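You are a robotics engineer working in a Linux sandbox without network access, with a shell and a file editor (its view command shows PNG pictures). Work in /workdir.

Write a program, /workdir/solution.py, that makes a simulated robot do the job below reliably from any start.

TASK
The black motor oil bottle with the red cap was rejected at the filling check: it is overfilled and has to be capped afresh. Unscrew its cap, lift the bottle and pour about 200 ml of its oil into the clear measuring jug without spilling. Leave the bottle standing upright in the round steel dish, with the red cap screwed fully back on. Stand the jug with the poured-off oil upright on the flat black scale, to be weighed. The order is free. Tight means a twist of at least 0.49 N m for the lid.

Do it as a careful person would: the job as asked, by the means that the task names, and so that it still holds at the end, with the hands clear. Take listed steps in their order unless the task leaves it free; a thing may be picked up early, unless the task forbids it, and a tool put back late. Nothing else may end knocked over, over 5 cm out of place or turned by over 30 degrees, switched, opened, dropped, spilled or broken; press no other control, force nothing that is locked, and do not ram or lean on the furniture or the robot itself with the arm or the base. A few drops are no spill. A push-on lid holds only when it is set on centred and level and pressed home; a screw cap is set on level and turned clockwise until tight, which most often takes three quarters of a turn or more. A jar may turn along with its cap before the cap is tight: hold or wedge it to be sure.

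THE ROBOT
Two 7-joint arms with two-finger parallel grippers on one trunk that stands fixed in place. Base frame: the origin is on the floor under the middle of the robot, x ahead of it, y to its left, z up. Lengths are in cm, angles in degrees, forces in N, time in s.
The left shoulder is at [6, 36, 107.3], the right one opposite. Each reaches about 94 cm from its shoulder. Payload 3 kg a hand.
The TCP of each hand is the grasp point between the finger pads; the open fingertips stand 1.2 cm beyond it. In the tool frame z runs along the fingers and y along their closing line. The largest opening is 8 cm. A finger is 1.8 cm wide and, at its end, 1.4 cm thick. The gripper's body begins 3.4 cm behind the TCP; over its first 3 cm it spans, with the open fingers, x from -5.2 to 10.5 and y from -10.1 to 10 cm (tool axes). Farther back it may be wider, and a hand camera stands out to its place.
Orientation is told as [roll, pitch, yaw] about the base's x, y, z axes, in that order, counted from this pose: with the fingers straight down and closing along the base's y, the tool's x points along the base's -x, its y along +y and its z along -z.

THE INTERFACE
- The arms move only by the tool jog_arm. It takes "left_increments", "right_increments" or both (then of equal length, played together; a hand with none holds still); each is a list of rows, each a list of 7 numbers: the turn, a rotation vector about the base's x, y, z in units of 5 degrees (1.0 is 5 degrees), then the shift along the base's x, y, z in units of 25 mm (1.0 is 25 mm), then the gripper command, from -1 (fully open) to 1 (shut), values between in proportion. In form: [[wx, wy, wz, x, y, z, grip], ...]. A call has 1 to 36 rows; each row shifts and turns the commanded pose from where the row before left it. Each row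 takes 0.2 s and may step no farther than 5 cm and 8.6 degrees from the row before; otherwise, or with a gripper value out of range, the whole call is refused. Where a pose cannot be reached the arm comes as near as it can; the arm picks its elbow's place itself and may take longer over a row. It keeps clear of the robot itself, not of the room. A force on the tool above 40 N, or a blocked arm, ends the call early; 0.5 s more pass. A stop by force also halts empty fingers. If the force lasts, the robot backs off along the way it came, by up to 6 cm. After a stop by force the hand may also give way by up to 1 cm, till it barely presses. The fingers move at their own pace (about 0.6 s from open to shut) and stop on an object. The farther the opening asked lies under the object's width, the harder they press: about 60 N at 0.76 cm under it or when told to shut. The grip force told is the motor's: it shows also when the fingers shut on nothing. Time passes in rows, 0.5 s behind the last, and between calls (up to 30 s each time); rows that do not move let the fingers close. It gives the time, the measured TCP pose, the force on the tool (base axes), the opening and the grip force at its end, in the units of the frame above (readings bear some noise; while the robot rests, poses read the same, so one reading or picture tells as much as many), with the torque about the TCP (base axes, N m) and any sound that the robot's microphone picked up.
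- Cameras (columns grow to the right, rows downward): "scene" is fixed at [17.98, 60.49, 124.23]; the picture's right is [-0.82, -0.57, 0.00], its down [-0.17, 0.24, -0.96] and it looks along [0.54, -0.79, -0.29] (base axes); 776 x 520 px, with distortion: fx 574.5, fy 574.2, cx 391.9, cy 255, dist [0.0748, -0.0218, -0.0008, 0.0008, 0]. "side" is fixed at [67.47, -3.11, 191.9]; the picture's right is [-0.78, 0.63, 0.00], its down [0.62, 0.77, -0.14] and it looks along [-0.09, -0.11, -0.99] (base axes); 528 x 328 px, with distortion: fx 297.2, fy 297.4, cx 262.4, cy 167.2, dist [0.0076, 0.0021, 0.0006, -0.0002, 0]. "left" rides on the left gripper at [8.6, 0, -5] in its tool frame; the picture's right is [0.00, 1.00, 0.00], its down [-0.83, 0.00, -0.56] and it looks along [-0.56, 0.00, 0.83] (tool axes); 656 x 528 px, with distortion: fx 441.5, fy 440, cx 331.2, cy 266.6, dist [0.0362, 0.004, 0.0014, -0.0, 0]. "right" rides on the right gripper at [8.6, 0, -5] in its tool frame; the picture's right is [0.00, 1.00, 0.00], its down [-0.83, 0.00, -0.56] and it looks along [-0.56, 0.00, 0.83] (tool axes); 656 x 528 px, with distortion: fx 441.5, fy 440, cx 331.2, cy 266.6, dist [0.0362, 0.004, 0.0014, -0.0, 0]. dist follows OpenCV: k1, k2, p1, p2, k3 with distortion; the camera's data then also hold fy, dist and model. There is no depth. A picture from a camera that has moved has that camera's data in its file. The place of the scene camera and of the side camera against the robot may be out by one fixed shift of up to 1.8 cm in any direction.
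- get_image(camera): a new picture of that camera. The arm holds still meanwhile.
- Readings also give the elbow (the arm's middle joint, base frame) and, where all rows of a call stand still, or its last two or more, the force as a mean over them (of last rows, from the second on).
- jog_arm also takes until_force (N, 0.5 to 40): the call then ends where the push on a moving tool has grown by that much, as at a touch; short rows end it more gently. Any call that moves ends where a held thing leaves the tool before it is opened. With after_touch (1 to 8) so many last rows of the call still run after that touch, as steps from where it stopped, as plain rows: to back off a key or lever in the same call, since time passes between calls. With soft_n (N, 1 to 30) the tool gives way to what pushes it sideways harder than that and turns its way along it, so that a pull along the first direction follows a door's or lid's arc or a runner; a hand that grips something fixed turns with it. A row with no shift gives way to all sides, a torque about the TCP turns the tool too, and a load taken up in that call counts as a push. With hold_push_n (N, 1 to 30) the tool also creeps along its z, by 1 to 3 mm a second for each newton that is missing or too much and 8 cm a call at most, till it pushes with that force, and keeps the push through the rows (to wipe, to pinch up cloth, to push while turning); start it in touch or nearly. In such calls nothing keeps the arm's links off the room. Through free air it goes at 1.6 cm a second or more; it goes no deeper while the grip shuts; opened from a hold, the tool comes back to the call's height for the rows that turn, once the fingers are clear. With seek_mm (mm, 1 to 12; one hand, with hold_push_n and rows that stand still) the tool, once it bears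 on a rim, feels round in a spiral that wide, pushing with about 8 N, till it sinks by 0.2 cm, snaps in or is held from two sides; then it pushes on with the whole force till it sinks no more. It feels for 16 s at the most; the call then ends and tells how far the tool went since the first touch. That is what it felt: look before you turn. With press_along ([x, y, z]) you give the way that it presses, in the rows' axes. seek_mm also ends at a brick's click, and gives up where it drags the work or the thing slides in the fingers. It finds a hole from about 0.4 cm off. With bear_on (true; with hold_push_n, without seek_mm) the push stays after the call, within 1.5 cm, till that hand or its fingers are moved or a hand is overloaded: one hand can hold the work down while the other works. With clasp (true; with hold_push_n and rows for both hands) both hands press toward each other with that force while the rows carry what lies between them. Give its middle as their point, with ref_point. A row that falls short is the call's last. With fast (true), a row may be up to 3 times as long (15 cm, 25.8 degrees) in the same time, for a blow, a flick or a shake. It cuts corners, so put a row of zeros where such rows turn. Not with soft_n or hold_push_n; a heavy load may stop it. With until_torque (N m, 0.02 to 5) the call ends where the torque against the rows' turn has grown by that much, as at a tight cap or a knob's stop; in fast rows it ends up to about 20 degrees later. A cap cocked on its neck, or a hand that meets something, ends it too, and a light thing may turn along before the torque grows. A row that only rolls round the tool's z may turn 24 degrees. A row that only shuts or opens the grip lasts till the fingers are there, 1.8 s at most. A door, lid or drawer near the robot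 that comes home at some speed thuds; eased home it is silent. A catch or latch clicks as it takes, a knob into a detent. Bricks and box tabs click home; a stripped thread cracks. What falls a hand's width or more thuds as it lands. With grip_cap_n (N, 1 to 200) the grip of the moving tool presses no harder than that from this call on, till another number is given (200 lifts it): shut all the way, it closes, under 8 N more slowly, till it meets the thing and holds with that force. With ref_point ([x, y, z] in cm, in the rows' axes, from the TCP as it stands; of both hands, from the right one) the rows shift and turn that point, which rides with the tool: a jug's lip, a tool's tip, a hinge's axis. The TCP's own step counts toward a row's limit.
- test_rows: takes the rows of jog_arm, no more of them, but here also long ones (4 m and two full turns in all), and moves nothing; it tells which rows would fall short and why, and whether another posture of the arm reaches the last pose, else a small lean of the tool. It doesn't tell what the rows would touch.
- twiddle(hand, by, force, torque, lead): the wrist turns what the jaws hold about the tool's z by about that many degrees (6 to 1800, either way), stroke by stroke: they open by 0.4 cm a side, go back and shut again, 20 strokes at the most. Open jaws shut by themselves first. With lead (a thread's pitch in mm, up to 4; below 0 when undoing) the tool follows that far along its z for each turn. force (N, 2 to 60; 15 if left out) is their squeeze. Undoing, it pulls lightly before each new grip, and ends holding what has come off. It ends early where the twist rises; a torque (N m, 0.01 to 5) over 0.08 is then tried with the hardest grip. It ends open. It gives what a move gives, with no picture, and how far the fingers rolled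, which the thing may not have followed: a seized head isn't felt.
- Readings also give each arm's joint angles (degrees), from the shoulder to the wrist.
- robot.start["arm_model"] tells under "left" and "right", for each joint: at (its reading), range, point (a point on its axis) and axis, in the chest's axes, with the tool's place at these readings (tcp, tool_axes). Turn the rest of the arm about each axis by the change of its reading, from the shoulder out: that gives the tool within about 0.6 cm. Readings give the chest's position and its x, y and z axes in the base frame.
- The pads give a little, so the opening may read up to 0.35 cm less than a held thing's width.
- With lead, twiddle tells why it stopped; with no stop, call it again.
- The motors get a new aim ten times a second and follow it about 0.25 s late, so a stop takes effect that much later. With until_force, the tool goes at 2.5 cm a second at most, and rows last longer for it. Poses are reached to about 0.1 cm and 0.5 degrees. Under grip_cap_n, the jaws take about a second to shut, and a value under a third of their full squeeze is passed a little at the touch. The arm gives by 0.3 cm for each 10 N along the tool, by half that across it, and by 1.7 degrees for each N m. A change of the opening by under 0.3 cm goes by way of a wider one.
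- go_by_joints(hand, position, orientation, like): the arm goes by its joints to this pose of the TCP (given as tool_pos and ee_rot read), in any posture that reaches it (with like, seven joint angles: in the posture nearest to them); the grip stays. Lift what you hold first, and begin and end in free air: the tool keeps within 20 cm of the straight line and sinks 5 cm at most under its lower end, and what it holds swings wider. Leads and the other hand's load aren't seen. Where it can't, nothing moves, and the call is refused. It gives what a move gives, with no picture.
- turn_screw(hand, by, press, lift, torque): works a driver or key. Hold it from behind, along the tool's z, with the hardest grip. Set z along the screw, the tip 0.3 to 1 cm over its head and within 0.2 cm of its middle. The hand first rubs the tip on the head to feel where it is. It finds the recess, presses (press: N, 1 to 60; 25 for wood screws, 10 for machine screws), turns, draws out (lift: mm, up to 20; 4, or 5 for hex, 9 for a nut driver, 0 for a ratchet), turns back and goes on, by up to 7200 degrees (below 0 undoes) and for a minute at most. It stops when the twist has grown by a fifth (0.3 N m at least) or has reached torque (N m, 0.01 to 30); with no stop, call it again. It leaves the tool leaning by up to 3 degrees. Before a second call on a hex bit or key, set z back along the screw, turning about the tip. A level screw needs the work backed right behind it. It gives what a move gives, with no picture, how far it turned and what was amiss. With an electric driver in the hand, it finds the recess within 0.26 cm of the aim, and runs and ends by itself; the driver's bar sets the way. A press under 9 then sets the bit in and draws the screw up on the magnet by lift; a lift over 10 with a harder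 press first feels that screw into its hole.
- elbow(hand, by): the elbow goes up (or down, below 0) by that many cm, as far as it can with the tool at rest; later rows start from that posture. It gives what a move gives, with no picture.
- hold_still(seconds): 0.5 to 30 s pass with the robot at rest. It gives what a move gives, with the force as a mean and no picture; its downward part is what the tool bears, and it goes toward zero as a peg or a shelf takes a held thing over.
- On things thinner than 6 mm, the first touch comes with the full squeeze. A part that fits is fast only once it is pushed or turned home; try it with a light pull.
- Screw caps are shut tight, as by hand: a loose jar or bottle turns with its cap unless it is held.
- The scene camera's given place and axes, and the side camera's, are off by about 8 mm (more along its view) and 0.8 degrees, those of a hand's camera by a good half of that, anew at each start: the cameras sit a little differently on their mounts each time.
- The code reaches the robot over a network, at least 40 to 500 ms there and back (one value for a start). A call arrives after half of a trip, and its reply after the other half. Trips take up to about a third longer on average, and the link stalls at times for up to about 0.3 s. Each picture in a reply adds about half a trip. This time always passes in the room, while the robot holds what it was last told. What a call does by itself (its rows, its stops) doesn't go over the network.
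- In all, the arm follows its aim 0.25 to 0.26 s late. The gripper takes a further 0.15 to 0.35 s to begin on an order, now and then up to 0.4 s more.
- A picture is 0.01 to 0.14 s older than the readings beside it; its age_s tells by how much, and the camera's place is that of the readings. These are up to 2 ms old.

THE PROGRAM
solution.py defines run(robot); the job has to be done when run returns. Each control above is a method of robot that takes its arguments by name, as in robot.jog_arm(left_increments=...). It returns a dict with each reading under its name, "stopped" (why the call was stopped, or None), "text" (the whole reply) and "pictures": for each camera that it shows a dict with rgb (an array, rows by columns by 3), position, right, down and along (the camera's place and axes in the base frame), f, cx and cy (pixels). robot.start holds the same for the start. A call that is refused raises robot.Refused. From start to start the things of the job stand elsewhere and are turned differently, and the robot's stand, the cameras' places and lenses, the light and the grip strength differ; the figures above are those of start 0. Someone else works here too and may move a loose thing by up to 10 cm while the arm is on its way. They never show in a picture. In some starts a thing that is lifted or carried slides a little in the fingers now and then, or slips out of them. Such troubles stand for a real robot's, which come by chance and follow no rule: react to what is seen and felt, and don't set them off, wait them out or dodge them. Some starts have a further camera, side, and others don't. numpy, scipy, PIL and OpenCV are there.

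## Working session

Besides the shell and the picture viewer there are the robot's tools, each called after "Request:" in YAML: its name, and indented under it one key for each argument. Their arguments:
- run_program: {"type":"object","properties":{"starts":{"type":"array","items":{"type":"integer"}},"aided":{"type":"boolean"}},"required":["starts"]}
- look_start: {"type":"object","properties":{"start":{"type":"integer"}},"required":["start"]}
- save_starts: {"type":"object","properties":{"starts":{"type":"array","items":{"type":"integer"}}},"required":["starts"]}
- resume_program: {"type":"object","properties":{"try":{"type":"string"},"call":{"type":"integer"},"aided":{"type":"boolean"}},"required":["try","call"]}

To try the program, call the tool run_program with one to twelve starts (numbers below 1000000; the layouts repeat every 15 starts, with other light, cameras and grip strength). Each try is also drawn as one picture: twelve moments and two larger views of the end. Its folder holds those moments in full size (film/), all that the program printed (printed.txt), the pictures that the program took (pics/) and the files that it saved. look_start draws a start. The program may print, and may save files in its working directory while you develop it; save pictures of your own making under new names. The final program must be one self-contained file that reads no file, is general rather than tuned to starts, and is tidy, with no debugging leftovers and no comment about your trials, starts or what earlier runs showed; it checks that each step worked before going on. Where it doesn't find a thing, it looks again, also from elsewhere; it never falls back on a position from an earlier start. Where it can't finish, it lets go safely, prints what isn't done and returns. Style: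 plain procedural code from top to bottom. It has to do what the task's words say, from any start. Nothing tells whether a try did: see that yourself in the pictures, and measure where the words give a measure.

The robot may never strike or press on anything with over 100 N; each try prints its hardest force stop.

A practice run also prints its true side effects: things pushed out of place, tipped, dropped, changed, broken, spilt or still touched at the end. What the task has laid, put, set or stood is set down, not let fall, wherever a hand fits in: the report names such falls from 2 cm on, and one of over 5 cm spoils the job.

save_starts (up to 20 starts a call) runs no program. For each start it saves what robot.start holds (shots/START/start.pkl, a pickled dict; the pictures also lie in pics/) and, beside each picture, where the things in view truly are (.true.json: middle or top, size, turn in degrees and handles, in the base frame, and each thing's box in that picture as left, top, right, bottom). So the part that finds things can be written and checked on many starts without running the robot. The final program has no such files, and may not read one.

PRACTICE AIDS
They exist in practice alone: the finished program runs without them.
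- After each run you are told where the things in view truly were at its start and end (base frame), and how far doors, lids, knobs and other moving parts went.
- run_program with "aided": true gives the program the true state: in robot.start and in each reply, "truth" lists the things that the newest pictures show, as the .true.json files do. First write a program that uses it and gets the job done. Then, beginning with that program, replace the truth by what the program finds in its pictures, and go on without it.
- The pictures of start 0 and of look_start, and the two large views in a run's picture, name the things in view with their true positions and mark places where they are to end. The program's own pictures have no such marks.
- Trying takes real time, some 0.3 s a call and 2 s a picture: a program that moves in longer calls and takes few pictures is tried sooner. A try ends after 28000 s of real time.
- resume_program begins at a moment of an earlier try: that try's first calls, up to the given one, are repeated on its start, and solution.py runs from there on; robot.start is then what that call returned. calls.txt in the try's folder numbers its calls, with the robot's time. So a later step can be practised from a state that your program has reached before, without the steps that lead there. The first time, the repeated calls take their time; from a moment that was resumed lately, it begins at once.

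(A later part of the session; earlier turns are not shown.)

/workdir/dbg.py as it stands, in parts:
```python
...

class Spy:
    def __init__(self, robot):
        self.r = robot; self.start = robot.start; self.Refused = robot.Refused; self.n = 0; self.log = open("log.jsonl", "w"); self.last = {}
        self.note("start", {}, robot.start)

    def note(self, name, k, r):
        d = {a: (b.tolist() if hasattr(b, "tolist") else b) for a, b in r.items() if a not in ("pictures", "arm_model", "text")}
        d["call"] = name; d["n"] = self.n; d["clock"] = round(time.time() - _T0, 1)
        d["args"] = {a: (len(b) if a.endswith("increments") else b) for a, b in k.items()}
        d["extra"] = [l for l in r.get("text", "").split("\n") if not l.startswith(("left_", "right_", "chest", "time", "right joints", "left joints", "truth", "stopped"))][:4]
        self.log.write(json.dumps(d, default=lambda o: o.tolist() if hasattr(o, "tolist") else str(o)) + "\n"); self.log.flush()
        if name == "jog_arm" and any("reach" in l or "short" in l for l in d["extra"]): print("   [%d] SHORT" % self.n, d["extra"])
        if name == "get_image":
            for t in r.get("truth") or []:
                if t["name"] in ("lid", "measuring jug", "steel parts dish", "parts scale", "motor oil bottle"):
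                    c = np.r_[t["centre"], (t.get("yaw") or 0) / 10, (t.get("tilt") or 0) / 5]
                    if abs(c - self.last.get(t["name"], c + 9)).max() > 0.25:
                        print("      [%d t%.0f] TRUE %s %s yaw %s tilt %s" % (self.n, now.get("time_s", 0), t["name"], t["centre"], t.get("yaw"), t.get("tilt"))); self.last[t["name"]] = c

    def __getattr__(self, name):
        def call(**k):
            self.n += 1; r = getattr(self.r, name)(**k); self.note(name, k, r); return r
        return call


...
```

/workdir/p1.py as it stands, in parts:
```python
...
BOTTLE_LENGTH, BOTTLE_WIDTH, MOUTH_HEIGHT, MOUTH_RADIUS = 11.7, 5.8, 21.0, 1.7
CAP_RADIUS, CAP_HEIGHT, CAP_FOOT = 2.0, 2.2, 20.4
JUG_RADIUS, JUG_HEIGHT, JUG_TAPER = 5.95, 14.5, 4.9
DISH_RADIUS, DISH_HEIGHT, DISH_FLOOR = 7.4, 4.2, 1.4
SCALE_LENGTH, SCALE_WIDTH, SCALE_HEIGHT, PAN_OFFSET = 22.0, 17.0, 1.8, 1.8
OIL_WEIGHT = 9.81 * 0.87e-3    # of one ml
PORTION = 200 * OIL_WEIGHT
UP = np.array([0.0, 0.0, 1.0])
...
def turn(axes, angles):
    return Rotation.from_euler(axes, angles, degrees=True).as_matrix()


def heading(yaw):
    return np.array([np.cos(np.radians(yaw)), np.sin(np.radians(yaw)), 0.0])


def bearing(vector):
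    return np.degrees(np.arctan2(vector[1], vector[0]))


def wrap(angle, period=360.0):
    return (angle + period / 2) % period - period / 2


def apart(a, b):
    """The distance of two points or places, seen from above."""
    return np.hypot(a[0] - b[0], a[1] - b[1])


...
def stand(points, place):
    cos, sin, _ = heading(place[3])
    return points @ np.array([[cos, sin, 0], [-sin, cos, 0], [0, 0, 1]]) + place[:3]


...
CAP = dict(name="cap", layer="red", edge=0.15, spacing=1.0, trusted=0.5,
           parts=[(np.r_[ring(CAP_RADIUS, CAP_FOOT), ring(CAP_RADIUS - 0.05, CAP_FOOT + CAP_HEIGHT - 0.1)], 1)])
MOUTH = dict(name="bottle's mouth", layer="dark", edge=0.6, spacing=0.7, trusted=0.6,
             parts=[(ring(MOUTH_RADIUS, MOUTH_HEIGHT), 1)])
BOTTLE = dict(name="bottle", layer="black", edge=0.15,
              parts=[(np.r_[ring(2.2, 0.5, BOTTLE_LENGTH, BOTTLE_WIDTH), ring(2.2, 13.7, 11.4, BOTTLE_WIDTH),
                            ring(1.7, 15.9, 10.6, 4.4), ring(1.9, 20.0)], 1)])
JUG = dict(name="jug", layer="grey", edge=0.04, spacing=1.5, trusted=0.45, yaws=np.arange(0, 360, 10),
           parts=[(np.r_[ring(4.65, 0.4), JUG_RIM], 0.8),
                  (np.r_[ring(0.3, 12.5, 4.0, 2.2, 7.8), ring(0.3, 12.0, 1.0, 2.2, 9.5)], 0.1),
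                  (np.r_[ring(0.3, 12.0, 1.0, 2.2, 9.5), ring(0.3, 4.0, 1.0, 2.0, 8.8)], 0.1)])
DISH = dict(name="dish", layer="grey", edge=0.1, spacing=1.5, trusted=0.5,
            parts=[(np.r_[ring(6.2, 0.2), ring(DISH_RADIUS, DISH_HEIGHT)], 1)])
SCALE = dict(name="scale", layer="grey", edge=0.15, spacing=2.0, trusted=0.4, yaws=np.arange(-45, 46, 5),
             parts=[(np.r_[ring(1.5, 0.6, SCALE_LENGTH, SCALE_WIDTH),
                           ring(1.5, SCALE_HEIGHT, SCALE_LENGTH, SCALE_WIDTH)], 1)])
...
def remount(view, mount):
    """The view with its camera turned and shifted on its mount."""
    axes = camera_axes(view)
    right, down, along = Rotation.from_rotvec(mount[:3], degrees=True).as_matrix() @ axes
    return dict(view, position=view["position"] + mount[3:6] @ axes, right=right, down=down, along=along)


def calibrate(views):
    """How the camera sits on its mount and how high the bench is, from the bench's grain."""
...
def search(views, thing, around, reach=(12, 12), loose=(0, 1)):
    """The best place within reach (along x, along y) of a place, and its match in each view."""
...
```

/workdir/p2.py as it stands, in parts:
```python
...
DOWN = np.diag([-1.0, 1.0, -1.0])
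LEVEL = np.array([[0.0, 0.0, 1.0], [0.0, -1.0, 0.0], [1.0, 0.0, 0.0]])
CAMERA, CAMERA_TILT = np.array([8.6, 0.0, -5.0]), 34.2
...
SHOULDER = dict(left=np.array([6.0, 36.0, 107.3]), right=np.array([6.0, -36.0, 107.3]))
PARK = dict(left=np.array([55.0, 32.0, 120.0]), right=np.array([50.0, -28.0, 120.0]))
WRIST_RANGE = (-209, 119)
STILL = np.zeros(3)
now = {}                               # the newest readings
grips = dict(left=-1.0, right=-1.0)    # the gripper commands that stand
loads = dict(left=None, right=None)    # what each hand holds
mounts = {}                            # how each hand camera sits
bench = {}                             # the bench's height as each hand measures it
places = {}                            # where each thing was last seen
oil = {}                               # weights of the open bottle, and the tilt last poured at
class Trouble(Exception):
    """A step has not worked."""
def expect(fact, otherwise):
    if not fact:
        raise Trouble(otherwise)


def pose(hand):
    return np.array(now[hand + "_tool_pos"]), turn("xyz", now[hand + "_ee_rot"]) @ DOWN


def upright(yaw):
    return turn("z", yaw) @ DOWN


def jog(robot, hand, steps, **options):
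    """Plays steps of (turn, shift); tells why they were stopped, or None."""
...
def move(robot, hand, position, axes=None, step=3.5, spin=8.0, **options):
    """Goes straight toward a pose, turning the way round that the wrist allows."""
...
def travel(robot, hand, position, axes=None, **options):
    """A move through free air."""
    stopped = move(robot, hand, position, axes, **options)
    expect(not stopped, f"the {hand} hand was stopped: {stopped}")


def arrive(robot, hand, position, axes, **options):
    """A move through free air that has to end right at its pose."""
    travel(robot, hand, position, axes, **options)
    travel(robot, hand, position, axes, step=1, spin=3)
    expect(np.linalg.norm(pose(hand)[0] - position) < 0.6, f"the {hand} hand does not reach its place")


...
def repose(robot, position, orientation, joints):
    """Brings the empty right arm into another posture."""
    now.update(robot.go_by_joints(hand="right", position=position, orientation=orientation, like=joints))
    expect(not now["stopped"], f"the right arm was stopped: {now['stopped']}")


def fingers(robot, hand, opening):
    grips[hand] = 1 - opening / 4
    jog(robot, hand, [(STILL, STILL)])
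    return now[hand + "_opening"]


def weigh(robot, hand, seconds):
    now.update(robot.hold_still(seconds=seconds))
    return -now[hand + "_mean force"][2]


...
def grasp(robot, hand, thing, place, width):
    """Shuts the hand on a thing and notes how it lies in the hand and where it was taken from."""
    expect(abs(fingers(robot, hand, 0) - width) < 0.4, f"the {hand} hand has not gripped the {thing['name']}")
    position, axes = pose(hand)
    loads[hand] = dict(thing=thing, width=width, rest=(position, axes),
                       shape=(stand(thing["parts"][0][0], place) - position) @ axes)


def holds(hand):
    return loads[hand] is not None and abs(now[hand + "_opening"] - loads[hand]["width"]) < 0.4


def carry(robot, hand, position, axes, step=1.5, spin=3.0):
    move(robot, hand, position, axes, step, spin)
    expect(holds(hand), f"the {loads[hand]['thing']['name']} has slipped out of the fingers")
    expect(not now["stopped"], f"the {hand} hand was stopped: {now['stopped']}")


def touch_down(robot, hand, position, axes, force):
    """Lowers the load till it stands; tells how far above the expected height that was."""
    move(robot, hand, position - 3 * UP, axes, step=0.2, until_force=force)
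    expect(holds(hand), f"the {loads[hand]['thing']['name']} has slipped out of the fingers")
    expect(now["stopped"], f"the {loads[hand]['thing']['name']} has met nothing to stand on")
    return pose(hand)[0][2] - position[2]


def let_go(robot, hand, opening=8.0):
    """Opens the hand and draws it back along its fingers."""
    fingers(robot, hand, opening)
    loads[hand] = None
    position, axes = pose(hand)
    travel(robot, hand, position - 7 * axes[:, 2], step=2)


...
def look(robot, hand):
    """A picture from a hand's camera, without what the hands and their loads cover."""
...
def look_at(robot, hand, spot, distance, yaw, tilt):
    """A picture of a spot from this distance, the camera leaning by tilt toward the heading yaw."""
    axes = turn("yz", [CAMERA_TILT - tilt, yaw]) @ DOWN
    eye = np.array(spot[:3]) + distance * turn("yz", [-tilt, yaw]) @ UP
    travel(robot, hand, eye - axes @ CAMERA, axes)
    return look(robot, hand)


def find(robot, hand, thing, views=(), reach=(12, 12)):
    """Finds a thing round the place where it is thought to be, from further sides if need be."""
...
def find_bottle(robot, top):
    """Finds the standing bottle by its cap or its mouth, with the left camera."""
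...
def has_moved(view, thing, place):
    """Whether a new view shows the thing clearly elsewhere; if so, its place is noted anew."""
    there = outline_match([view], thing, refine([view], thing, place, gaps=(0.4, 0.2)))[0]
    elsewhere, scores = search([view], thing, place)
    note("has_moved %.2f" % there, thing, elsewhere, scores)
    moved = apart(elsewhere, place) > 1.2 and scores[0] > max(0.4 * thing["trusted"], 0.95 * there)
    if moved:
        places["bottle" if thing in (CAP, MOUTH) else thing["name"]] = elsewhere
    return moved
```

```bash
cd /workdir && cat > p3.py <<'E'


# ---------------------------------------------------------------- the survey

# Spot, distance, yaw and tilt of the pictures that each hand takes of its half of the bench.
SURVEY = dict(
    right=[((74, -36, 80), 52, -45, 24), ((73, -32, 80), 52, 10, 20), ((74, -22, 80), 52, 60, 22),
           ((70, -30, 80), 50, 120, 14), ((68, -34, 80), 50, 175, 8)],
    left=[((74, 38, 80), 52, 45, 24), ((73, 26, 80), 52, -10, 20), ((76, 4, 80), 56, -60, 26),
          ((66, 8, 80), 52, -120, 12), ((68, 24, 80), 52, -175, 8)])


def survey(robot):
    """Calibrates both hand cameras and finds the jug, the dish, the scale and the bottle."""
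    mounts.clear()
    for hand, stands in SURVEY.items():
        views = [look_at(robot, hand, *where) for where in stands]
        mounts[hand], bench[hand], matches = calibrate(views)
        expect(matches > 150, f"the {hand} camera shows too little of the bench")
        views = [remount(view, mounts[hand]) for view in views]
        middle = np.r_[np.mean([where[0] for where in stands], axis=0), 0]
        if hand == "right":
            places["jug"] = middle
            find(robot, hand, JUG, views, (20, 34))
            travel(robot, hand, PARK[hand], DOWN)
        else:
            places["dish"], places["scale"] = middle + [0, 12, 0, 0], middle - [0, 15, 0, 0]
            find(robot, hand, DISH, views, (20, 34))
            scale = find(robot, hand, SCALE, views, (18, 22))
            places["bottle"] = search(views, CAP, scale + [0, 0, SCALE_HEIGHT, 0], (22, 22))[0]


# ---------------------------------------------------------------- the bottle in the right hand

HOLD_HEIGHT, HOLD_SHORT = 10.0, 2.9    # the grip: above the bottle's foot, short of its middle
CAP_REACH = 74.0                       # how far from its shoulder the left hand can work a cap


def side_hold(bottle):
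    axes = turn("z", bottle[3]) @ LEVEL
    return bottle[:3] + HOLD_HEIGHT * UP - HOLD_SHORT * axes[:, 2], axes


def take_bottle(robot, top):
    """Grips the standing bottle by its body, from the side."""
    bottle = find_bottle(robot, top)
    hold, axes = side_hold(bottle)
    if pose("right")[1][2, 2] < -0.5:
        repose(robot, [48, -15, 114], [0, 90, 180], [64, 26, -14, 131, -125, 71, -15])
    if np.linalg.norm(pose("right")[0] - hold) > 10:
        travel(robot, "right", np.r_[(hold - 16 * axes[:, 2])[:2], pose("right")[0][2]], axes)
        travel(robot, "right", hold - 16 * axes[:, 2], axes)
    arrive(robot, "right", hold - 6.5 * axes[:, 2], axes)
    expect(not has_moved(look(robot, "left"), top, bottle), "the bottle has been moved")
    travel(robot, "right", hold, axes, step=1, until_force=6)
    expect(not has_moved(look(robot, "left"), top, bottle), "the bottle has been moved")
    grasp(robot, "right", BOTTLE, bottle, BOTTLE_WIDTH - 0.2)


def work_place():
    """Where on the scale the bottle is stood so that the left hand reaches its cap."""
    scale = places["scale"]
    pan = scale[:3] + PAN_OFFSET * heading(scale[3]) + SCALE_HEIGHT * UP
    toward = heading(bearing(SHOULDER["left"] - pan))
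    return np.r_[pan + toward * np.clip(apart(pan, SHOULDER["left"]) - CAP_REACH, 0, 6), 0]


def stand_bottle(robot, place):
    """Stands the bottle that the right hand carries at this place, and keeps hold of it."""
    hold, axes = side_hold(place)
    carry(robot, "right", np.r_[hold[:2], pose("right")[0][2]], axes)
    carry(robot, "right", hold + 1.5 * UP, axes)
    touch_down(robot, "right", hold, axes, 6)
    loads["right"].update(rest=pose("right"), lifted=False)
    places["bottle"] = place


def sight_top(robot, top):
    """Looks closely, from two sides, at the cap or mouth of the bottle that the right hand holds."""
    guess = places["bottle"]
    for yaws in ((-70, 20), (-40, 50)):
        views = [look_at(robot, "left", guess[:3] + 22 * UP, 15, yaw, CAMERA_TILT) for yaw in yaws]
        place, scores = search(views, top, guess, (3, 3), loose=(0, 1, 2))
        note("sight", top, place, scores)
        if scores.min() > top["trusted"] and abs(place[2] - guess[2]) < 1:
            places["bottle"] = place
            return place
    raise Trouble(f"the {top['name']} is not to be seen")


def take_cap(robot, place, yaw):
    """Grips the cap from above; the place is that of a bottle under it."""
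    hold, axes = place[:3] + (CAP_FOOT + CAP_HEIGHT / 2 + 0.1) * UP, upright(yaw)
    arrive(robot, "left", hold + 3 * UP, axes)
    expect(not has_moved(look(robot, "left"), CAP, place), "the cap has been moved")
    travel(robot, "left", hold, axes, step=0.6, until_force=6)
    grasp(robot, "left", CAP, place, 2 * CAP_RADIUS - 0.15)


def unscrew(robot):
    take_bottle(robot, CAP)
    if apart(places["bottle"], SHOULDER["left"]) > CAP_REACH + 0.7:
        position, axes = pose("right")
        carry(robot, "right", position + 1.5 * UP, axes, step=0.75)
        stand_bottle(robot, work_place())
    take_cap(robot, sight_top(robot, CAP), 0)
    for _ in range(3):
        now.update(robot.twiddle(hand="left", by=-540, force=40, torque=2, lead=-3))
        if "come off" in str(now["stopped"]):
            break
    expect(holds("left"), "the cap has not come off")
    position, axes = pose("left")
    travel(robot, "left", position + 3 * UP, step=0.5, until_force=8)
    loads["left"]["lifted"] = True
    carry(robot, "left", position + 12 * UP + 8 * heading(bearing(SHOULDER["left"] - position)), DOWN, 3, 8)


# ---------------------------------------------------------------- pouring

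LIP = np.array([11.7, 1.6, 2.95])    # the bottle's lower lip in the right tool's axes
DRY_TILT = 55                        # nothing runs out up to this tilt
YIELD = 0.42                         # N of oil that run out for each further degree


def tip(robot, tilt, height=None):
    """Tips the bottle with its lip over the jug, and lower the more it is tipped."""
    jug = places["jug"]
    yaw = bearing(jug[:3] - SHOULDER["right"]) - 33
    axes = turn("xz", [tilt, yaw]) @ LEVEL
    height = height or np.interp(tilt, [DRY_TILT, 68, 74], [19, 15, 6])
    lip = jug[:3] + (JUG_HEIGHT + height) * UP + 2.4 * heading(yaw + 90) - 1.2 * heading(yaw)
    carry(robot, "right", lip - axes @ LIP, axes)


def aim(robot):
    """Brings the lip down over the jug, with the left camera watching where the jug stands."""
    for _ in range(4):
        jug = places["jug"]
        tip(robot, DRY_TILT)
        yaw = bearing(jug[:2] - [68, 30])
        if has_moved(look_at(robot, "left", jug[:3] + 5 * UP, 47, yaw, 74), JUG, jug):
            carry(robot, "left", PARK["left"], DOWN, 3, 8)
            continue
        if "full" not in oil:
            oil["full"] = weigh(robot, "right", 25)
        tip(robot, 68)
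        tip(robot, 73)
        if not has_moved(look(robot, "left"), JUG, jug):
            return
        position, axes = pose("right")
        carry(robot, "right", position + 10 * UP, axes)
        carry(robot, "left", PARK["left"], DOWN, 3, 8)
    raise Trouble("the jug does not stay in its place")


def run_oil(robot, poured):
    """Tips on in small steps until the wrist tells that the portion has nearly run out."""
    tilt = oil.get("tilt", 74.0)
    while poured < PORTION - 0.1:
        expect(tilt < 100, "no more oil runs out of the bottle")
        tip(robot, tilt)
        oil["tilt"] = tilt
        lost = oil["full"] - weigh(robot, "right", 3 if poured < 0.25 else 5)
        expect(holds("right"), "the bottle has slipped out of the fingers")
        note("pour", None, [tilt, lost], None)
        poured = lost
        tilt += 1.0 if poured < 0.25 else np.clip(0.25 * (PORTION - poured) / YIELD, 0.15, 0.5)


def pour(robot):
    """Pours off the portion, and stands the bottle back on the scale."""
    if not holds("right"):
        take_bottle(robot, MOUTH)
    travel(robot, "left", PARK["left"], DOWN)
    position, axes = pose("right")
    loads["right"]["lifted"] = True
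    carry(robot, "right", position + 3 * UP, axes, step=1)
    expect(weigh(robot, "right", 1) > 4, "the bottle has not come up with the hand")
    carry(robot, "right", position + 18 * UP, axes)
    poured = oil["full"] - weigh(robot, "right", 20) if "full" in oil else 0
    for _ in range(4):
        if poured > PORTION - 0.1:
            break
        aim(robot)
        run_oil(robot, poured)
        tip(robot, 72, 7)
        weigh(robot, "right", 1.5)
        tip(robot, 68)
        tip(robot, DRY_TILT)
        poured = oil["full"] - weigh(robot, "right", 20)
        note("poured", None, [oil["full"], poured, poured / OIL_WEIGHT], None)
    oil["poured"] = poured
    move(robot, "left", PARK["left"], DOWN)
    find(robot, "left", SCALE)
    travel(robot, "left", PARK["left"], DOWN)
    hold, axes = side_hold(work_place())
    carry(robot, "right", hold + 18 * UP, axes)
    stand_bottle(robot, work_place())
    let_go(robot, "right")


# ---------------------------------------------------------------- capping

TIGHT = 0.7    # N m


def wrist_room():
    """How far the left hand can still turn clockwise."""
    return now["left_joint angles"][6] - WRIST_RANGE[0]


def recap(robot):
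    expect(holds("left"), "the cap has slipped out of the fingers")
    take_bottle(robot, MOUTH)
    bottle = sight_top(robot, MOUTH)
    seat = bottle[:3] + (CAP_FOOT + CAP_HEIGHT / 2 + 0.1) * UP
    axes = upright(bearing(seat - SHOULDER["left"]) + 105)
    arrive(robot, "left", seat + 3 * UP, axes)
    move(robot, "left", seat - UP, axes, step=0.2, until_force=4)
    note("touch", None, pose("left")[0] - seat, None)
    jog(robot, "left", [(STILL, STILL)] * 5, hold_push_n=8, seek_mm=5)
    note("seek", None, pose("left")[0] - seat, None)
    expect(pose("left")[0][2] < seat[2] + 0.9, "the cap has not slid over the neck")
    turned = 0
    for _ in range(4):
        room = wrist_room()
        stopped = jog(robot, "left", [(-8.5 * UP, STILL)] * int((room - 30) / 8.5), hold_push_n=5, until_torque=0.2)
        turned += room - wrist_room()
        if stopped:
            break
        fingers(robot, "left", 6)
        jog(robot, "left", [(8 * UP, STILL)] * 25)
        fingers(robot, "left", 0)
    twists = [0, 0]
    while np.mean(twists[-2:]) < TIGHT and wrist_room() > 3 and len(twists) < 45:
        jog(robot, "left", [(-(2 if twists[-1] < 0.5 else 1) * UP, STILL)])
        twists.append(abs(now["left_moment"][2]))
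    note("tight", None, [turned, *(pose("left")[0] - seat), len(twists), *twists[-3:]], None)
    expect(np.mean(twists[-2:]) > TIGHT - 0.1, "the cap has not come tight")
    jog(robot, "left", [(2 * UP, STILL)] * 2)
    let_go(robot, "left")
    let_go(robot, "right")
    position, axes = pose("right")
    travel(robot, "right", position - 10 * axes[:, 2])
    travel(robot, "right", np.r_[pose("right")[0][:2], 114])
    repose(robot, list(PARK["right"]), [0, 0, 0], [3, -10, 5, 110, 2, 80, 7])


# ---------------------------------------------------------------- putting away

def bottle_to_dish(robot):
    """Carries the capped bottle by its cap into the dish."""
    find(robot, "left", DISH)
    bottle = find_bottle(robot, CAP)
    take_cap(robot, bottle, bottle[3] - 90)
    position, axes = pose("left")
    loads["left"]["shape"] = (stand(BOTTLE["parts"][0][0], bottle) - position) @ axes
    above = position[2] - bottle[2]
    clear = bench["left"] + DISH_HEIGHT + 1.3 + above
    carry(robot, "left", np.r_[position[:2], clear], axes, step=1)
    expect(weigh(robot, "left", 1) > 4, "the bottle has not come up with the hand")
    for _ in range(3):
        dish = places["dish"]
        carry(robot, "left", np.r_[dish[:2], clear], axes)
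        view = look(robot, "left")
        if not has_moved(view, DISH, dish):
            break
    floor = dish[:3] + (DISH_FLOOR + above) * UP
    carry(robot, "left", floor + 1.6 * UP, axes, step=0.8)
    high = touch_down(robot, "left", floor, axes, 5)
    note("dish down", None, [high], None)
    expect(high < 0.8, "the bottle has come down on the dish's side")
    places["bottle"] = np.r_[dish[:2], dish[2] + DISH_FLOOR, bottle[3]]
    let_go(robot, "left")
    expect(apart(find_bottle(robot, CAP), dish) < 2, "the bottle does not stand in the dish")
    travel(robot, "left", PARK["left"], DOWN)


def rim_hold(foot, side):
    """The pose that pinches the jug's wall on the side with this bearing."""
    return (foot[:3] + (JUG_RADIUS - 0.2) * heading(side) + (JUG_HEIGHT - 1.5) * UP,
            turn("xz", [-JUG_TAPER, side - 90]) @ DOWN)


def jug_to_scale(robot):
    """Carries the jug by its rim onto the scale."""
    find(robot, "right", JUG)
    jug = find(robot, "right", JUG, [look_at(robot, "right", places["jug"][:3] + 7 * UP, 38, 70, 16)])
    side = min((wrap(jug[3] + d - 150) + 150 for d in (*range(60, 121, 5), *range(240, 301, 5))),
               key=lambda side: abs(side - 150))
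    hold, axes = rim_hold(jug, side)
    grips["right"] = 0.1
    arrive(robot, "right", hold - 6 * axes[:, 2], axes)
    expect(not has_moved(look(robot, "right"), JUG, jug), "the jug has been moved")
    travel(robot, "right", hold, axes, step=0.5, until_force=4)
    grasp(robot, "right", JUG, jug, 0.5)
    loads["right"]["lifted"] = True
    carry(robot, "right", hold + (SCALE_HEIGHT + 1.7) * UP, axes, step=0.8)
    expect(weigh(robot, "right", 1) > 2, "the jug has not come up with the hand")
    for _ in range(3):
        scale = places["scale"]
        pan = scale[:3] + PAN_OFFSET * heading(scale[3]) + SCALE_HEIGHT * UP
        hold, axes = rim_hold(pan, 205)
        carry(robot, "right", hold + 1.7 * UP, axes)
        if not has_moved(look_at(robot, "left", scale[:3], 50, -75, 40), SCALE, scale):
            break
    high = touch_down(robot, "right", hold, axes, 2.5)
    note("jug down", None, [high], None)
    let_go(robot, "right", 3.6)
    travel(robot, "right", PARK["right"], DOWN)
    travel(robot, "left", PARK["left"], DOWN)
    fingers(robot, "right", 8)


# ---------------------------------------------------------------- the job

STEPS = ((survey, "find the things"), (unscrew, "unscrew the cap"), (pour, "pour 200 ml into the jug"),
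         (recap, "screw the cap back on"), (bottle_to_dish, "stand the bottle in the dish"),
         (jug_to_scale, "stand the jug on the scale"))


def run(robot):
    now.update(robot.start)
    for number, (step, _) in enumerate(STEPS):
        try:
            step(robot)
        except Trouble as trouble:
            print(f"Stopped: {trouble}. Not done: {', '.join(words for _, words in STEPS[number:])}.")
            return
    print(f"Done: about {oil['poured'] / OIL_WEIGHT:.0f} ml poured.")
E
python - <<'E'
s=open('/workdir/dbg.py').read()
s=s.replace('print("   [%d] SHORT" % self.n, d["extra"])','say("   [%d] SHORT" % self.n, d["extra"])').replace('print("      [%d t%.0f] TRUE','say("      [%d t%.0f] TRUE')
s=s.replace('class Spy:','''_F = open("notes.txt", "w")


def say(*a):
    print(*a, file=_F, flush=True)


def note(tag, thing, place, scores):
    say("t%.0f" % now["time_s"], tag, thing["name"] if thing else "", np.array(place, float), "" if scores is None else np.array(scores))


class Spy:''')
s=s.replace('''        if name == "get_image":''','''        if r.get("stopped"): say("   [%d t%.0f] stop %s %s" % (self.n, r["time_s"], name, r["stopped"][:150]))
        if name == "get_image":''')
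open('/workdir/dbg.py','w').write(s)
E
cat > build.sh <<'E'
cd /workdir; cat p1.py p2.py p3.py dbg.py > solution.py; python -m pyflakes solution.py 2>/dev/null; python -c "
import ast;ast.parse(open('solution.py').read())"
E
sh build.sh; python -m pyflakes --version; grep -o '"left_mean force[^]]*' -m1 runs/009_start1/log.jsonl; python - <<'E'
import json
for l in open('/workdir/runs/009_start1/log.jsonl'):
    d=json.loads(l)
    if d['n'] in (2,3): print({k:v for k,v in d.items() if k!='truth'})
E
```

```text
"left_mean force": [-0.17, -0.12, 0.07
{'stopped': None, 'time_s': 3.1, 'left_tool_pos': [55.26, 21.1, 118.14], 'left_ee_rot': [0.0, 0.0, 0.0], 'left_contact_force': [-0.3, 0.7, -0.1], 'left_mean force': [-0.17, -0.12, 0.07], 'left_moment': [0.02, -0.02, -0.01], 'left_opening': 8.01, 'left_grasp_force': 0.0, 'left_joint angles': [10.1, -8.7, 6.3, 112.1, 1.0, 76.5, 16.1], 'left_elbow': [9.35, 34.4, 139.77], 'right_tool_pos': [64.32, -26.55, 121.06], 'right_ee_rot': [0.0, 10.3, -45.0], 'right_contact_force': [-0.1, -0.6, -0.5], 'right_mean force': [0.13, 0.03, 0.17], 'right_moment': [0.01, 0.01, 0.01], 'right_opening': 8.01, 'right_grasp_force': 0.0, 'right_joint angles': [0.2, 10.2, 7.0, 84.0, 6.9, 92.2, 52.0], 'right_elbow': [20.1, -35.14, 136.92], 'chest position': [0.01, -0.01, 107.29], 'chest axes': [[1.0, 0.0, 0.0], [0.0, 1.0, 0.0], [0.0, 0.0, 1.0]], 'call': 'hold_still', 'n': 2, 'clock': 3.0, 'args': {'seconds': 0.5}, 'extra': []}
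{'stopped': None, 'taken': '', 'call': 'get_image', 'n': 3, 'clock': 6.1, 'args': {'camera': 'right'}, 'extra': ['taken']}
python3.13: No module named pyflakes
```

```bash
cd /workdir && sed -i 's/places\["bottle" if thing in (CAP, MOUTH) else thing\["name"\]\] = elsewhere/places[thing["name"] if thing["name"] in places else "bottle"] = elsewhere/' p2.py && sh build.sh
```

```text
(no output)
```

Request:
run_program:
  starts: [7,3,9]
  aided: true

```text
start 7: the program ran to its end; ended at 384 s after 157 calls; force stops 0; side effects: oil bottle is still touched; oil bottle/cap is still touched; picture: runs/010_start7/film.png
truly, at the start (base frame, cm): motor oil bottle middle [77.0, 0.0, 92.9], turned 0.0 degrees; measuring jug middle [74.7, -49.5, 87.2], turned -124.0 degrees; parts dish top [74.3, 20.5, 81.4], turned -109.0 degrees; parts scale pan top [76.8, 0.0, 81.8], turned -90.0 degrees; lid middle [77.0, 0.0, 103.3], turned 0.0 degrees; parts scale tare button middle [66.4, -5.5, 81.9], slid to -0.0 (shut 0.0, open 0.2); steel parts dish middle [74.3, 20.5, 82.1], turned -109.0 degrees; parts scale middle [75.0, 0.0, 80.9], turned -90.0 degrees
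truly, at the end (base frame, cm): motor oil bottle middle [71.5, 2.5, 92.9], turned -1.0 degrees; measuring jug middle [74.7, -49.5, 87.2], turned -123.0 degrees; parts dish top [74.3, 20.5, 81.4], turned -109.0 degrees; parts scale pan top [76.8, 0.0, 81.8], turned -90.0 degrees; lid middle [71.8, 2.6, 111.1], turned 49.0 degrees; parts scale middle [75.0, 0.0, 80.9], turned -90.0 degrees; steel parts dish middle [74.3, 20.5, 82.1], turned -109.0 degrees; battery pack latch middle [94.5, 10.0, 83.1], turned to -0.0 degrees (shut 0.0, open 14.0); gearbox cover middle [94.7, -1.1, 80.7], turned -86.0 degrees; battery pack middle [100.0, 10.0, 82.2], turned -90.0 degrees; blue rag middle [96.6, 20.8, 80.3], its own corners [[89.4, 26.4, 80.3], [91.4, 13.6, 80.3], [104.0, 15.2, 80.5], [102.1, 28.0, 80.4]], 100% lying open; grease brush middle [98.0, -21.0, 80.8], turned 2.0 degrees; new spark plug middle [94.0, 29.7, 81.0], turned -82.0 degrees; piston middle [102.0, -16.0, 82.3], turned -70.0 degrees; carburettor float bowl middle [105.0, -8.0, 81.3], turned -78.0 degrees; used spark plug middle [94.0, 34.9, 81.0], turned -102.0 degrees
truly, parts that move: parts scale tare button slides from 0 (shut) to 2 (open) mm: -0 at the start, -0 to -0 on the way, -0 at the end; crankshaft turns from 0 (shut) to 360 (open) degrees: 0 at the start, 0 to 0 on the way, 0 at the end; battery pack latch turns from 0 (shut) to 14 (open) degrees: -0 at the start, -0 to -0 on the way, -0 at the end
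Stopped: the bottle's mouth is not to be seen. Not done: screw the cap back on, stand the bottle in the dish, stand the jug on the scale.
CLOCK 1809 383.6

start 3: the program ran to its end; ended at 393 s after 171 calls; force stops 0; side effects: oil bottle is still touched; oil bottle/cap is still touched; picture: runs/010_start3/film.png
truly, at the start (base frame, cm): motor oil bottle middle [72.0, 5.0, 92.9], turned 0.0 degrees; measuring jug middle [73.1, -17.8, 87.2], turned -63.0 degrees; parts dish top [64.8, 34.4, 81.4], turned -119.0 degrees; parts scale pan top [71.8, 5.0, 81.8], turned -90.0 degrees; lid middle [72.0, 5.0, 103.3], turned 0.0 degrees; steel parts dish middle [64.8, 34.4, 82.1], turned -119.0 degrees
truly, at the end (base frame, cm): motor oil bottle middle [72.1, 4.7, 92.9], turned 1.0 degrees; measuring jug middle [73.1, -17.8, 87.2], turned -63.0 degrees; parts dish top [64.8, 34.4, 81.4], turned -119.0 degrees; parts scale pan top [71.8, 5.0, 81.8], turned -90.0 degrees; lid middle [72.2, 5.2, 111.1], turned 51.0 degrees; parts scale middle [70.0, 5.0, 80.9], turned -90.0 degrees; parts scale tare button middle [61.4, -0.5, 81.9], slid to -0.0 (shut 0.0, open 0.2); gearbox cover middle [89.7, 3.9, 80.7], turned -86.0 degrees; battery pack latch middle [89.5, 15.0, 83.1], turned to -0.0 degrees (shut 0.0, open 14.0); battery pack middle [95.0, 15.0, 82.2], turned -90.0 degrees; steel parts dish middle [64.8, 34.4, 82.1], turned -119.0 degrees; grease brush middle [93.0, -16.0, 80.8], turned 2.0 degrees; blue rag middle [91.7, 25.8, 80.3], its own corners [[84.4, 31.4, 80.3], [86.4, 18.6, 80.3], [99.0, 20.2, 80.5], [97.1, 33.0, 80.4]], 100% lying open; piston middle [97.0, -11.0, 82.3], turned -70.0 degrees; carburettor float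 bowl middle [100.0, -3.0, 81.3], turned -78.0 degrees; new spark plug middle [89.0, 34.7, 81.0], turned -82.0 degrees
truly, parts that move: crankshaft turns from 0 (shut) to 360 (open) degrees: 0 at the start, 0 to 0 on the way, 0 at the end; engine spark plug turns from 0 (shut) to 360 (open) degrees: 0 at the start, 0 to 0 on the way, 0 at the end; parts scale tare button slides from 0 (shut) to 2 (open) mm: -0 at the start, -0 to -0 on the way, -0 at the end; battery pack latch turns from 0 (shut) to 14 (open) degrees: -0 at the start, -0 to -0 on the way, -0 at the end
Stopped: the bottle's mouth is not to be seen. Not done: screw the cap back on, stand the bottle in the dish, stand the jug on the scale.
CLOCK 1690 392.4

start 9: the program ran to its end; ended at 342 s after 151 calls; force stops 0; side effects: oil bottle is still touched; oil bottle/cap is still touched; picture: runs/010_start9/film.png
truly, at the start (base frame, cm): motor oil bottle middle [67.0, 5.0, 92.9], turned 0.0 degrees; measuring jug middle [60.5, -43.6, 87.2], turned -11.0 degrees; parts dish top [64.0, 32.2, 81.4], turned -88.0 degrees; parts scale pan top [66.8, 5.0, 81.8], turned -90.0 degrees; lid middle [67.0, 5.0, 103.3], turned 0.0 degrees; crankshaft middle [76.4, -67.8, 106.3], turned to 0.0 degrees (shut 0.0, open 360.0); engine spark plug middle [65.4, -79.6, 117.3], turned to 0.0 degrees (shut 0.0, open 360.0)
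truly, at the end (base frame, cm): motor oil bottle middle [66.8, 4.9, 92.9], turned -1.0 degrees; measuring jug middle [60.5, -43.6, 87.2], turned -11.0 degrees; parts dish top [64.0, 32.2, 81.4], turned -88.0 degrees; parts scale pan top [66.8, 5.0, 81.8], turned -90.0 degrees; lid middle [66.8, 5.2, 111.2], turned 49.0 degrees; parts scale middle [65.0, 5.0, 80.9], turned -90.0 degrees; parts scale tare button middle [56.4, -0.5, 81.9], slid to -0.0 (shut 0.0, open 0.2); gearbox cover middle [84.7, 3.9, 80.7], turned -86.0 degrees; battery pack latch middle [84.5, 15.0, 83.1], turned to -0.0 degrees (shut 0.0, open 14.0); steel parts dish middle [64.0, 32.2, 82.1], turned -88.0 degrees; battery pack middle [90.0, 15.0, 82.2], turned -90.0 degrees; blue rag middle [86.6, 25.8, 80.3], its own corners [[79.4, 31.4, 80.3], [81.4, 18.6, 80.3], [94.0, 20.2, 80.5], [92.1, 33.0, 80.4]], 100% lying open; grease brush middle [88.0, -16.0, 80.8], turned 2.0 degrees; piston middle [92.0, -11.0, 82.3], turned -70.0 degrees; carburettor float bowl middle [95.0, -3.0, 81.3], turned -78.0 degrees; new spark plug middle [84.0, 34.7, 81.0], turned -82.0 degrees
truly, parts that move: crankshaft turns from 0 (shut) to 360 (open) degrees: 0 at the start, 0 to 0 on the way, 0 at the end; engine spark plug turns from 0 (shut) to 360 (open) degrees: 0 at the start, 0 to 0 on the way, 0 at the end; battery pack latch turns from 0 (shut) to 14 (open) degrees: -0 at the start, -0 to -0 on the way, -0 at the end; parts scale tare button slides from 0 (shut) to 2 (open) mm: -0 at the start, -0 to -0 on the way, -0 at the end
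Stopped: the bottle's mouth is not to be seen. Not done: screw the cap back on, stand the bottle in the dish, stand the jug on the scale.
CLOCK 1613 341.6
```

```bash
cd /workdir; cat runs/010_start7/notes.txt | cut -c1-170
```

```text
      [3 t3] TRUE motor oil bottle [77.0, 0.0, 92.9] yaw 0.0 tilt 0
      [3 t3] TRUE measuring jug [74.7, -49.5, 87.2] yaw -124.0 tilt 0
      [3 t3] TRUE lid [77.0, 0.0, 103.3] yaw 0.0 tilt 0
      [3 t3] TRUE steel parts dish [74.3, 20.5, 82.1] yaw -109.0 tilt 0
      [3 t3] TRUE parts scale [75.0, 0.0, 80.9] yaw -90.0 tilt 0
t18 find jug [ 75.5  -48.1   80.17  56.04] [0.37 0.59 0.32 0.38 0.66]
t46 find dish [74.24 20.47 79.95  0.  ] [0.8  0.75 0.83 0.86 0.84]
t46 find scale [75.04 -0.37 79.95 -0.42] [0.2  0.42 0.58 0.61 0.6 ]
   [32] SHORT ['left hand out of reach, approached as far as the arm can: row 12 (row 12: the arm is stretched; short by 0.8 cm and 4.0 degrees)']
t59 find_bottle cap [77.02 -0.03 81.89 -0.42] [0.99 0.89]
t59 bottle bottle [77.02 -0.03 81.89  0.65] [0.52 0.41]
t72 has_moved 0.90 cap [77.04 -0.04 81.89  0.65] [0.89]
t77 has_moved 0.90 cap [77.04 -0.05 81.89  0.65] [0.89]
   [52 t85] stop jog_arm stopped in row 10 (right hand): the force on the tool changed by as much as was asked; the commanded pose now lies on the row's line, as far alon
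      [55 t88] TRUE motor oil bottle [71.7, 2.2, 93.0] yaw -1.0 tilt 0
      [55 t88] TRUE lid [71.7, 2.2, 103.4] yaw -1.0 tilt 0
t92 sight cap [71.73  2.18 81.9   0.  ] [0.87 0.91]
t96 has_moved 0.56 cap [71.74  2.21 81.9   0.  ] [0.54]
   [65 t137] stop twiddle it has come off its thread and is still held
      [75 t162] TRUE motor oil bottle [83.2, -38.2, 108.4] yaw -38.0 tilt 55
      [75 t162] TRUE lid [72.1, -12.9, 99.6] yaw -85.0 tilt 39
t162 has_moved 0.49 jug [ 75.36 -46.81  80.17  84.38] [0.56]
      [80 t173] TRUE motor oil bottle [82.9, -36.8, 108.5] yaw -37.0 tilt 55
      [80 t173] TRUE lid [72.0, -11.6, 99.7] yaw -85.0 tilt 39
t173 has_moved 0.55 jug [ 75.28 -46.8   80.17  84.07] [0.54]
      [85 t204] TRUE motor oil bottle [83.7, -36.0, 100.3] yaw -36.0 tilt 73
t204 has_moved 0.26 jug [ 75.3  -46.82  80.17 236.87] [0.26]
t210 pour  [74.   -0.03] 
t215 pour  [75.    0.05] 
t220 pour  [76.    0.04] 
t224 pour  [77.   -0.02] 
t229 pour  [78.    0.29] 
t235 pour  [78.5   0.46] 
t242 pour  [79.    0.65] 
t248 pour  [79.5   0.72] 
t255 pour  [80.    1.07] 
t262 pour  [80.38  1.18] 
t268 pour  [80.69  1.43] 
t275 pour  [80.86  1.38] 
t282 pour  [81.05  1.51] 
t288 pour  [81.2   1.54] 
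t295 pour  [81.35  1.85] 
t323 poured  [  8.39   1.7  199.19] 
   [122] SHORT ['left hand out of reach, approached as far as the arm can: row 9 (row 9: the arm is stretched; short by 1.7 cm and 1.0 degrees)']
      [124 t330] TRUE motor oil bottle [83.0, -36.7, 108.5] yaw -37.0 tilt 55
      [124 t330] TRUE lid [66.0, 6.6, 119.5] yaw -17.0 tilt 14
t330 find scale [75.07 -0.07 79.95 -0.09] [0.75]
   [129 t345] stop jog_arm stopped in row 5 (right hand): the force on the tool changed by as much as was asked; the commanded pose now lies on the row's line, as far alo
      [134 t353] TRUE motor oil bottle [71.5, 2.4, 92.9] yaw -1.0 tilt 0
      [134 t353] TRUE lid [70.5, 11.0, 119.3] yaw -80.0 tilt 1
      [137 t356] TRUE lid [65.3, 8.1, 119.2] yaw -41.0 tilt 1
t356 find_bottle bottle's mouth [71.56  2.41 81.94  0.  ] [0.99 0.99]
t356 bottle bottle [71.56  2.41 81.94 -1.96] [0.51 0.37]
t360 has_moved 0.99 bottle's mouth [71.56  2.43 81.94 -1.96] [0.99]
t365 has_moved 1.00 bottle's mouth [71.57  2.43 81.94 -1.96] [1.]
      [148 t370] TRUE lid [71.6, 2.3, 111.1] yaw -70.0 tilt 0
      [151 t375] TRUE lid [71.7, 2.4, 111.1] yaw 19.0 tilt 0
t375 sight bottle's mouth [71.56  2.54 82.02 -1.96] [1.   0.55]
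      [154 t379] TRUE lid [71.7, 2.3, 111.3] yaw -40.0 tilt 1
      [157 t384] TRUE lid [71.8, 2.5, 111.1] yaw 49.0 tilt 0
t384 sight bottle's mouth [71.57  2.61 81.93 -1.96] [0.56 0.77]
```

```bash
cd /workdir; ls; wc -l p1.py p2.py p3.py dbg.py; ls runs | tail -20
```

```text
M0.pkl
build.sh
dbg.py
e1.py
e2.py
e3.py
e4.py
e5.py
e6.py
e7.py
kin.py
ld.py
lib0.py
mock.py
mont.py
p1.py
p2.py
p3.py
pics
runs
shots
solution.py
start0
summ.py
t1.py
t2.py
t3.py
t4.py
t5.py
t6.py
t7.py
t8.out
t8.py
v
vis0.py
  221 p1.py
  197 p2.py
  330 p3.py
   48 dbg.py
  796 total
003_start0
004_start0
005_start0
006_start0
007_start0
009_start1
009_start12
009_start13
009_start14
009_start2
009_start3
009_start4
009_start5
009_start6
009_start7
009_start8
009_start9
010_start3
010_start7
010_start9
```

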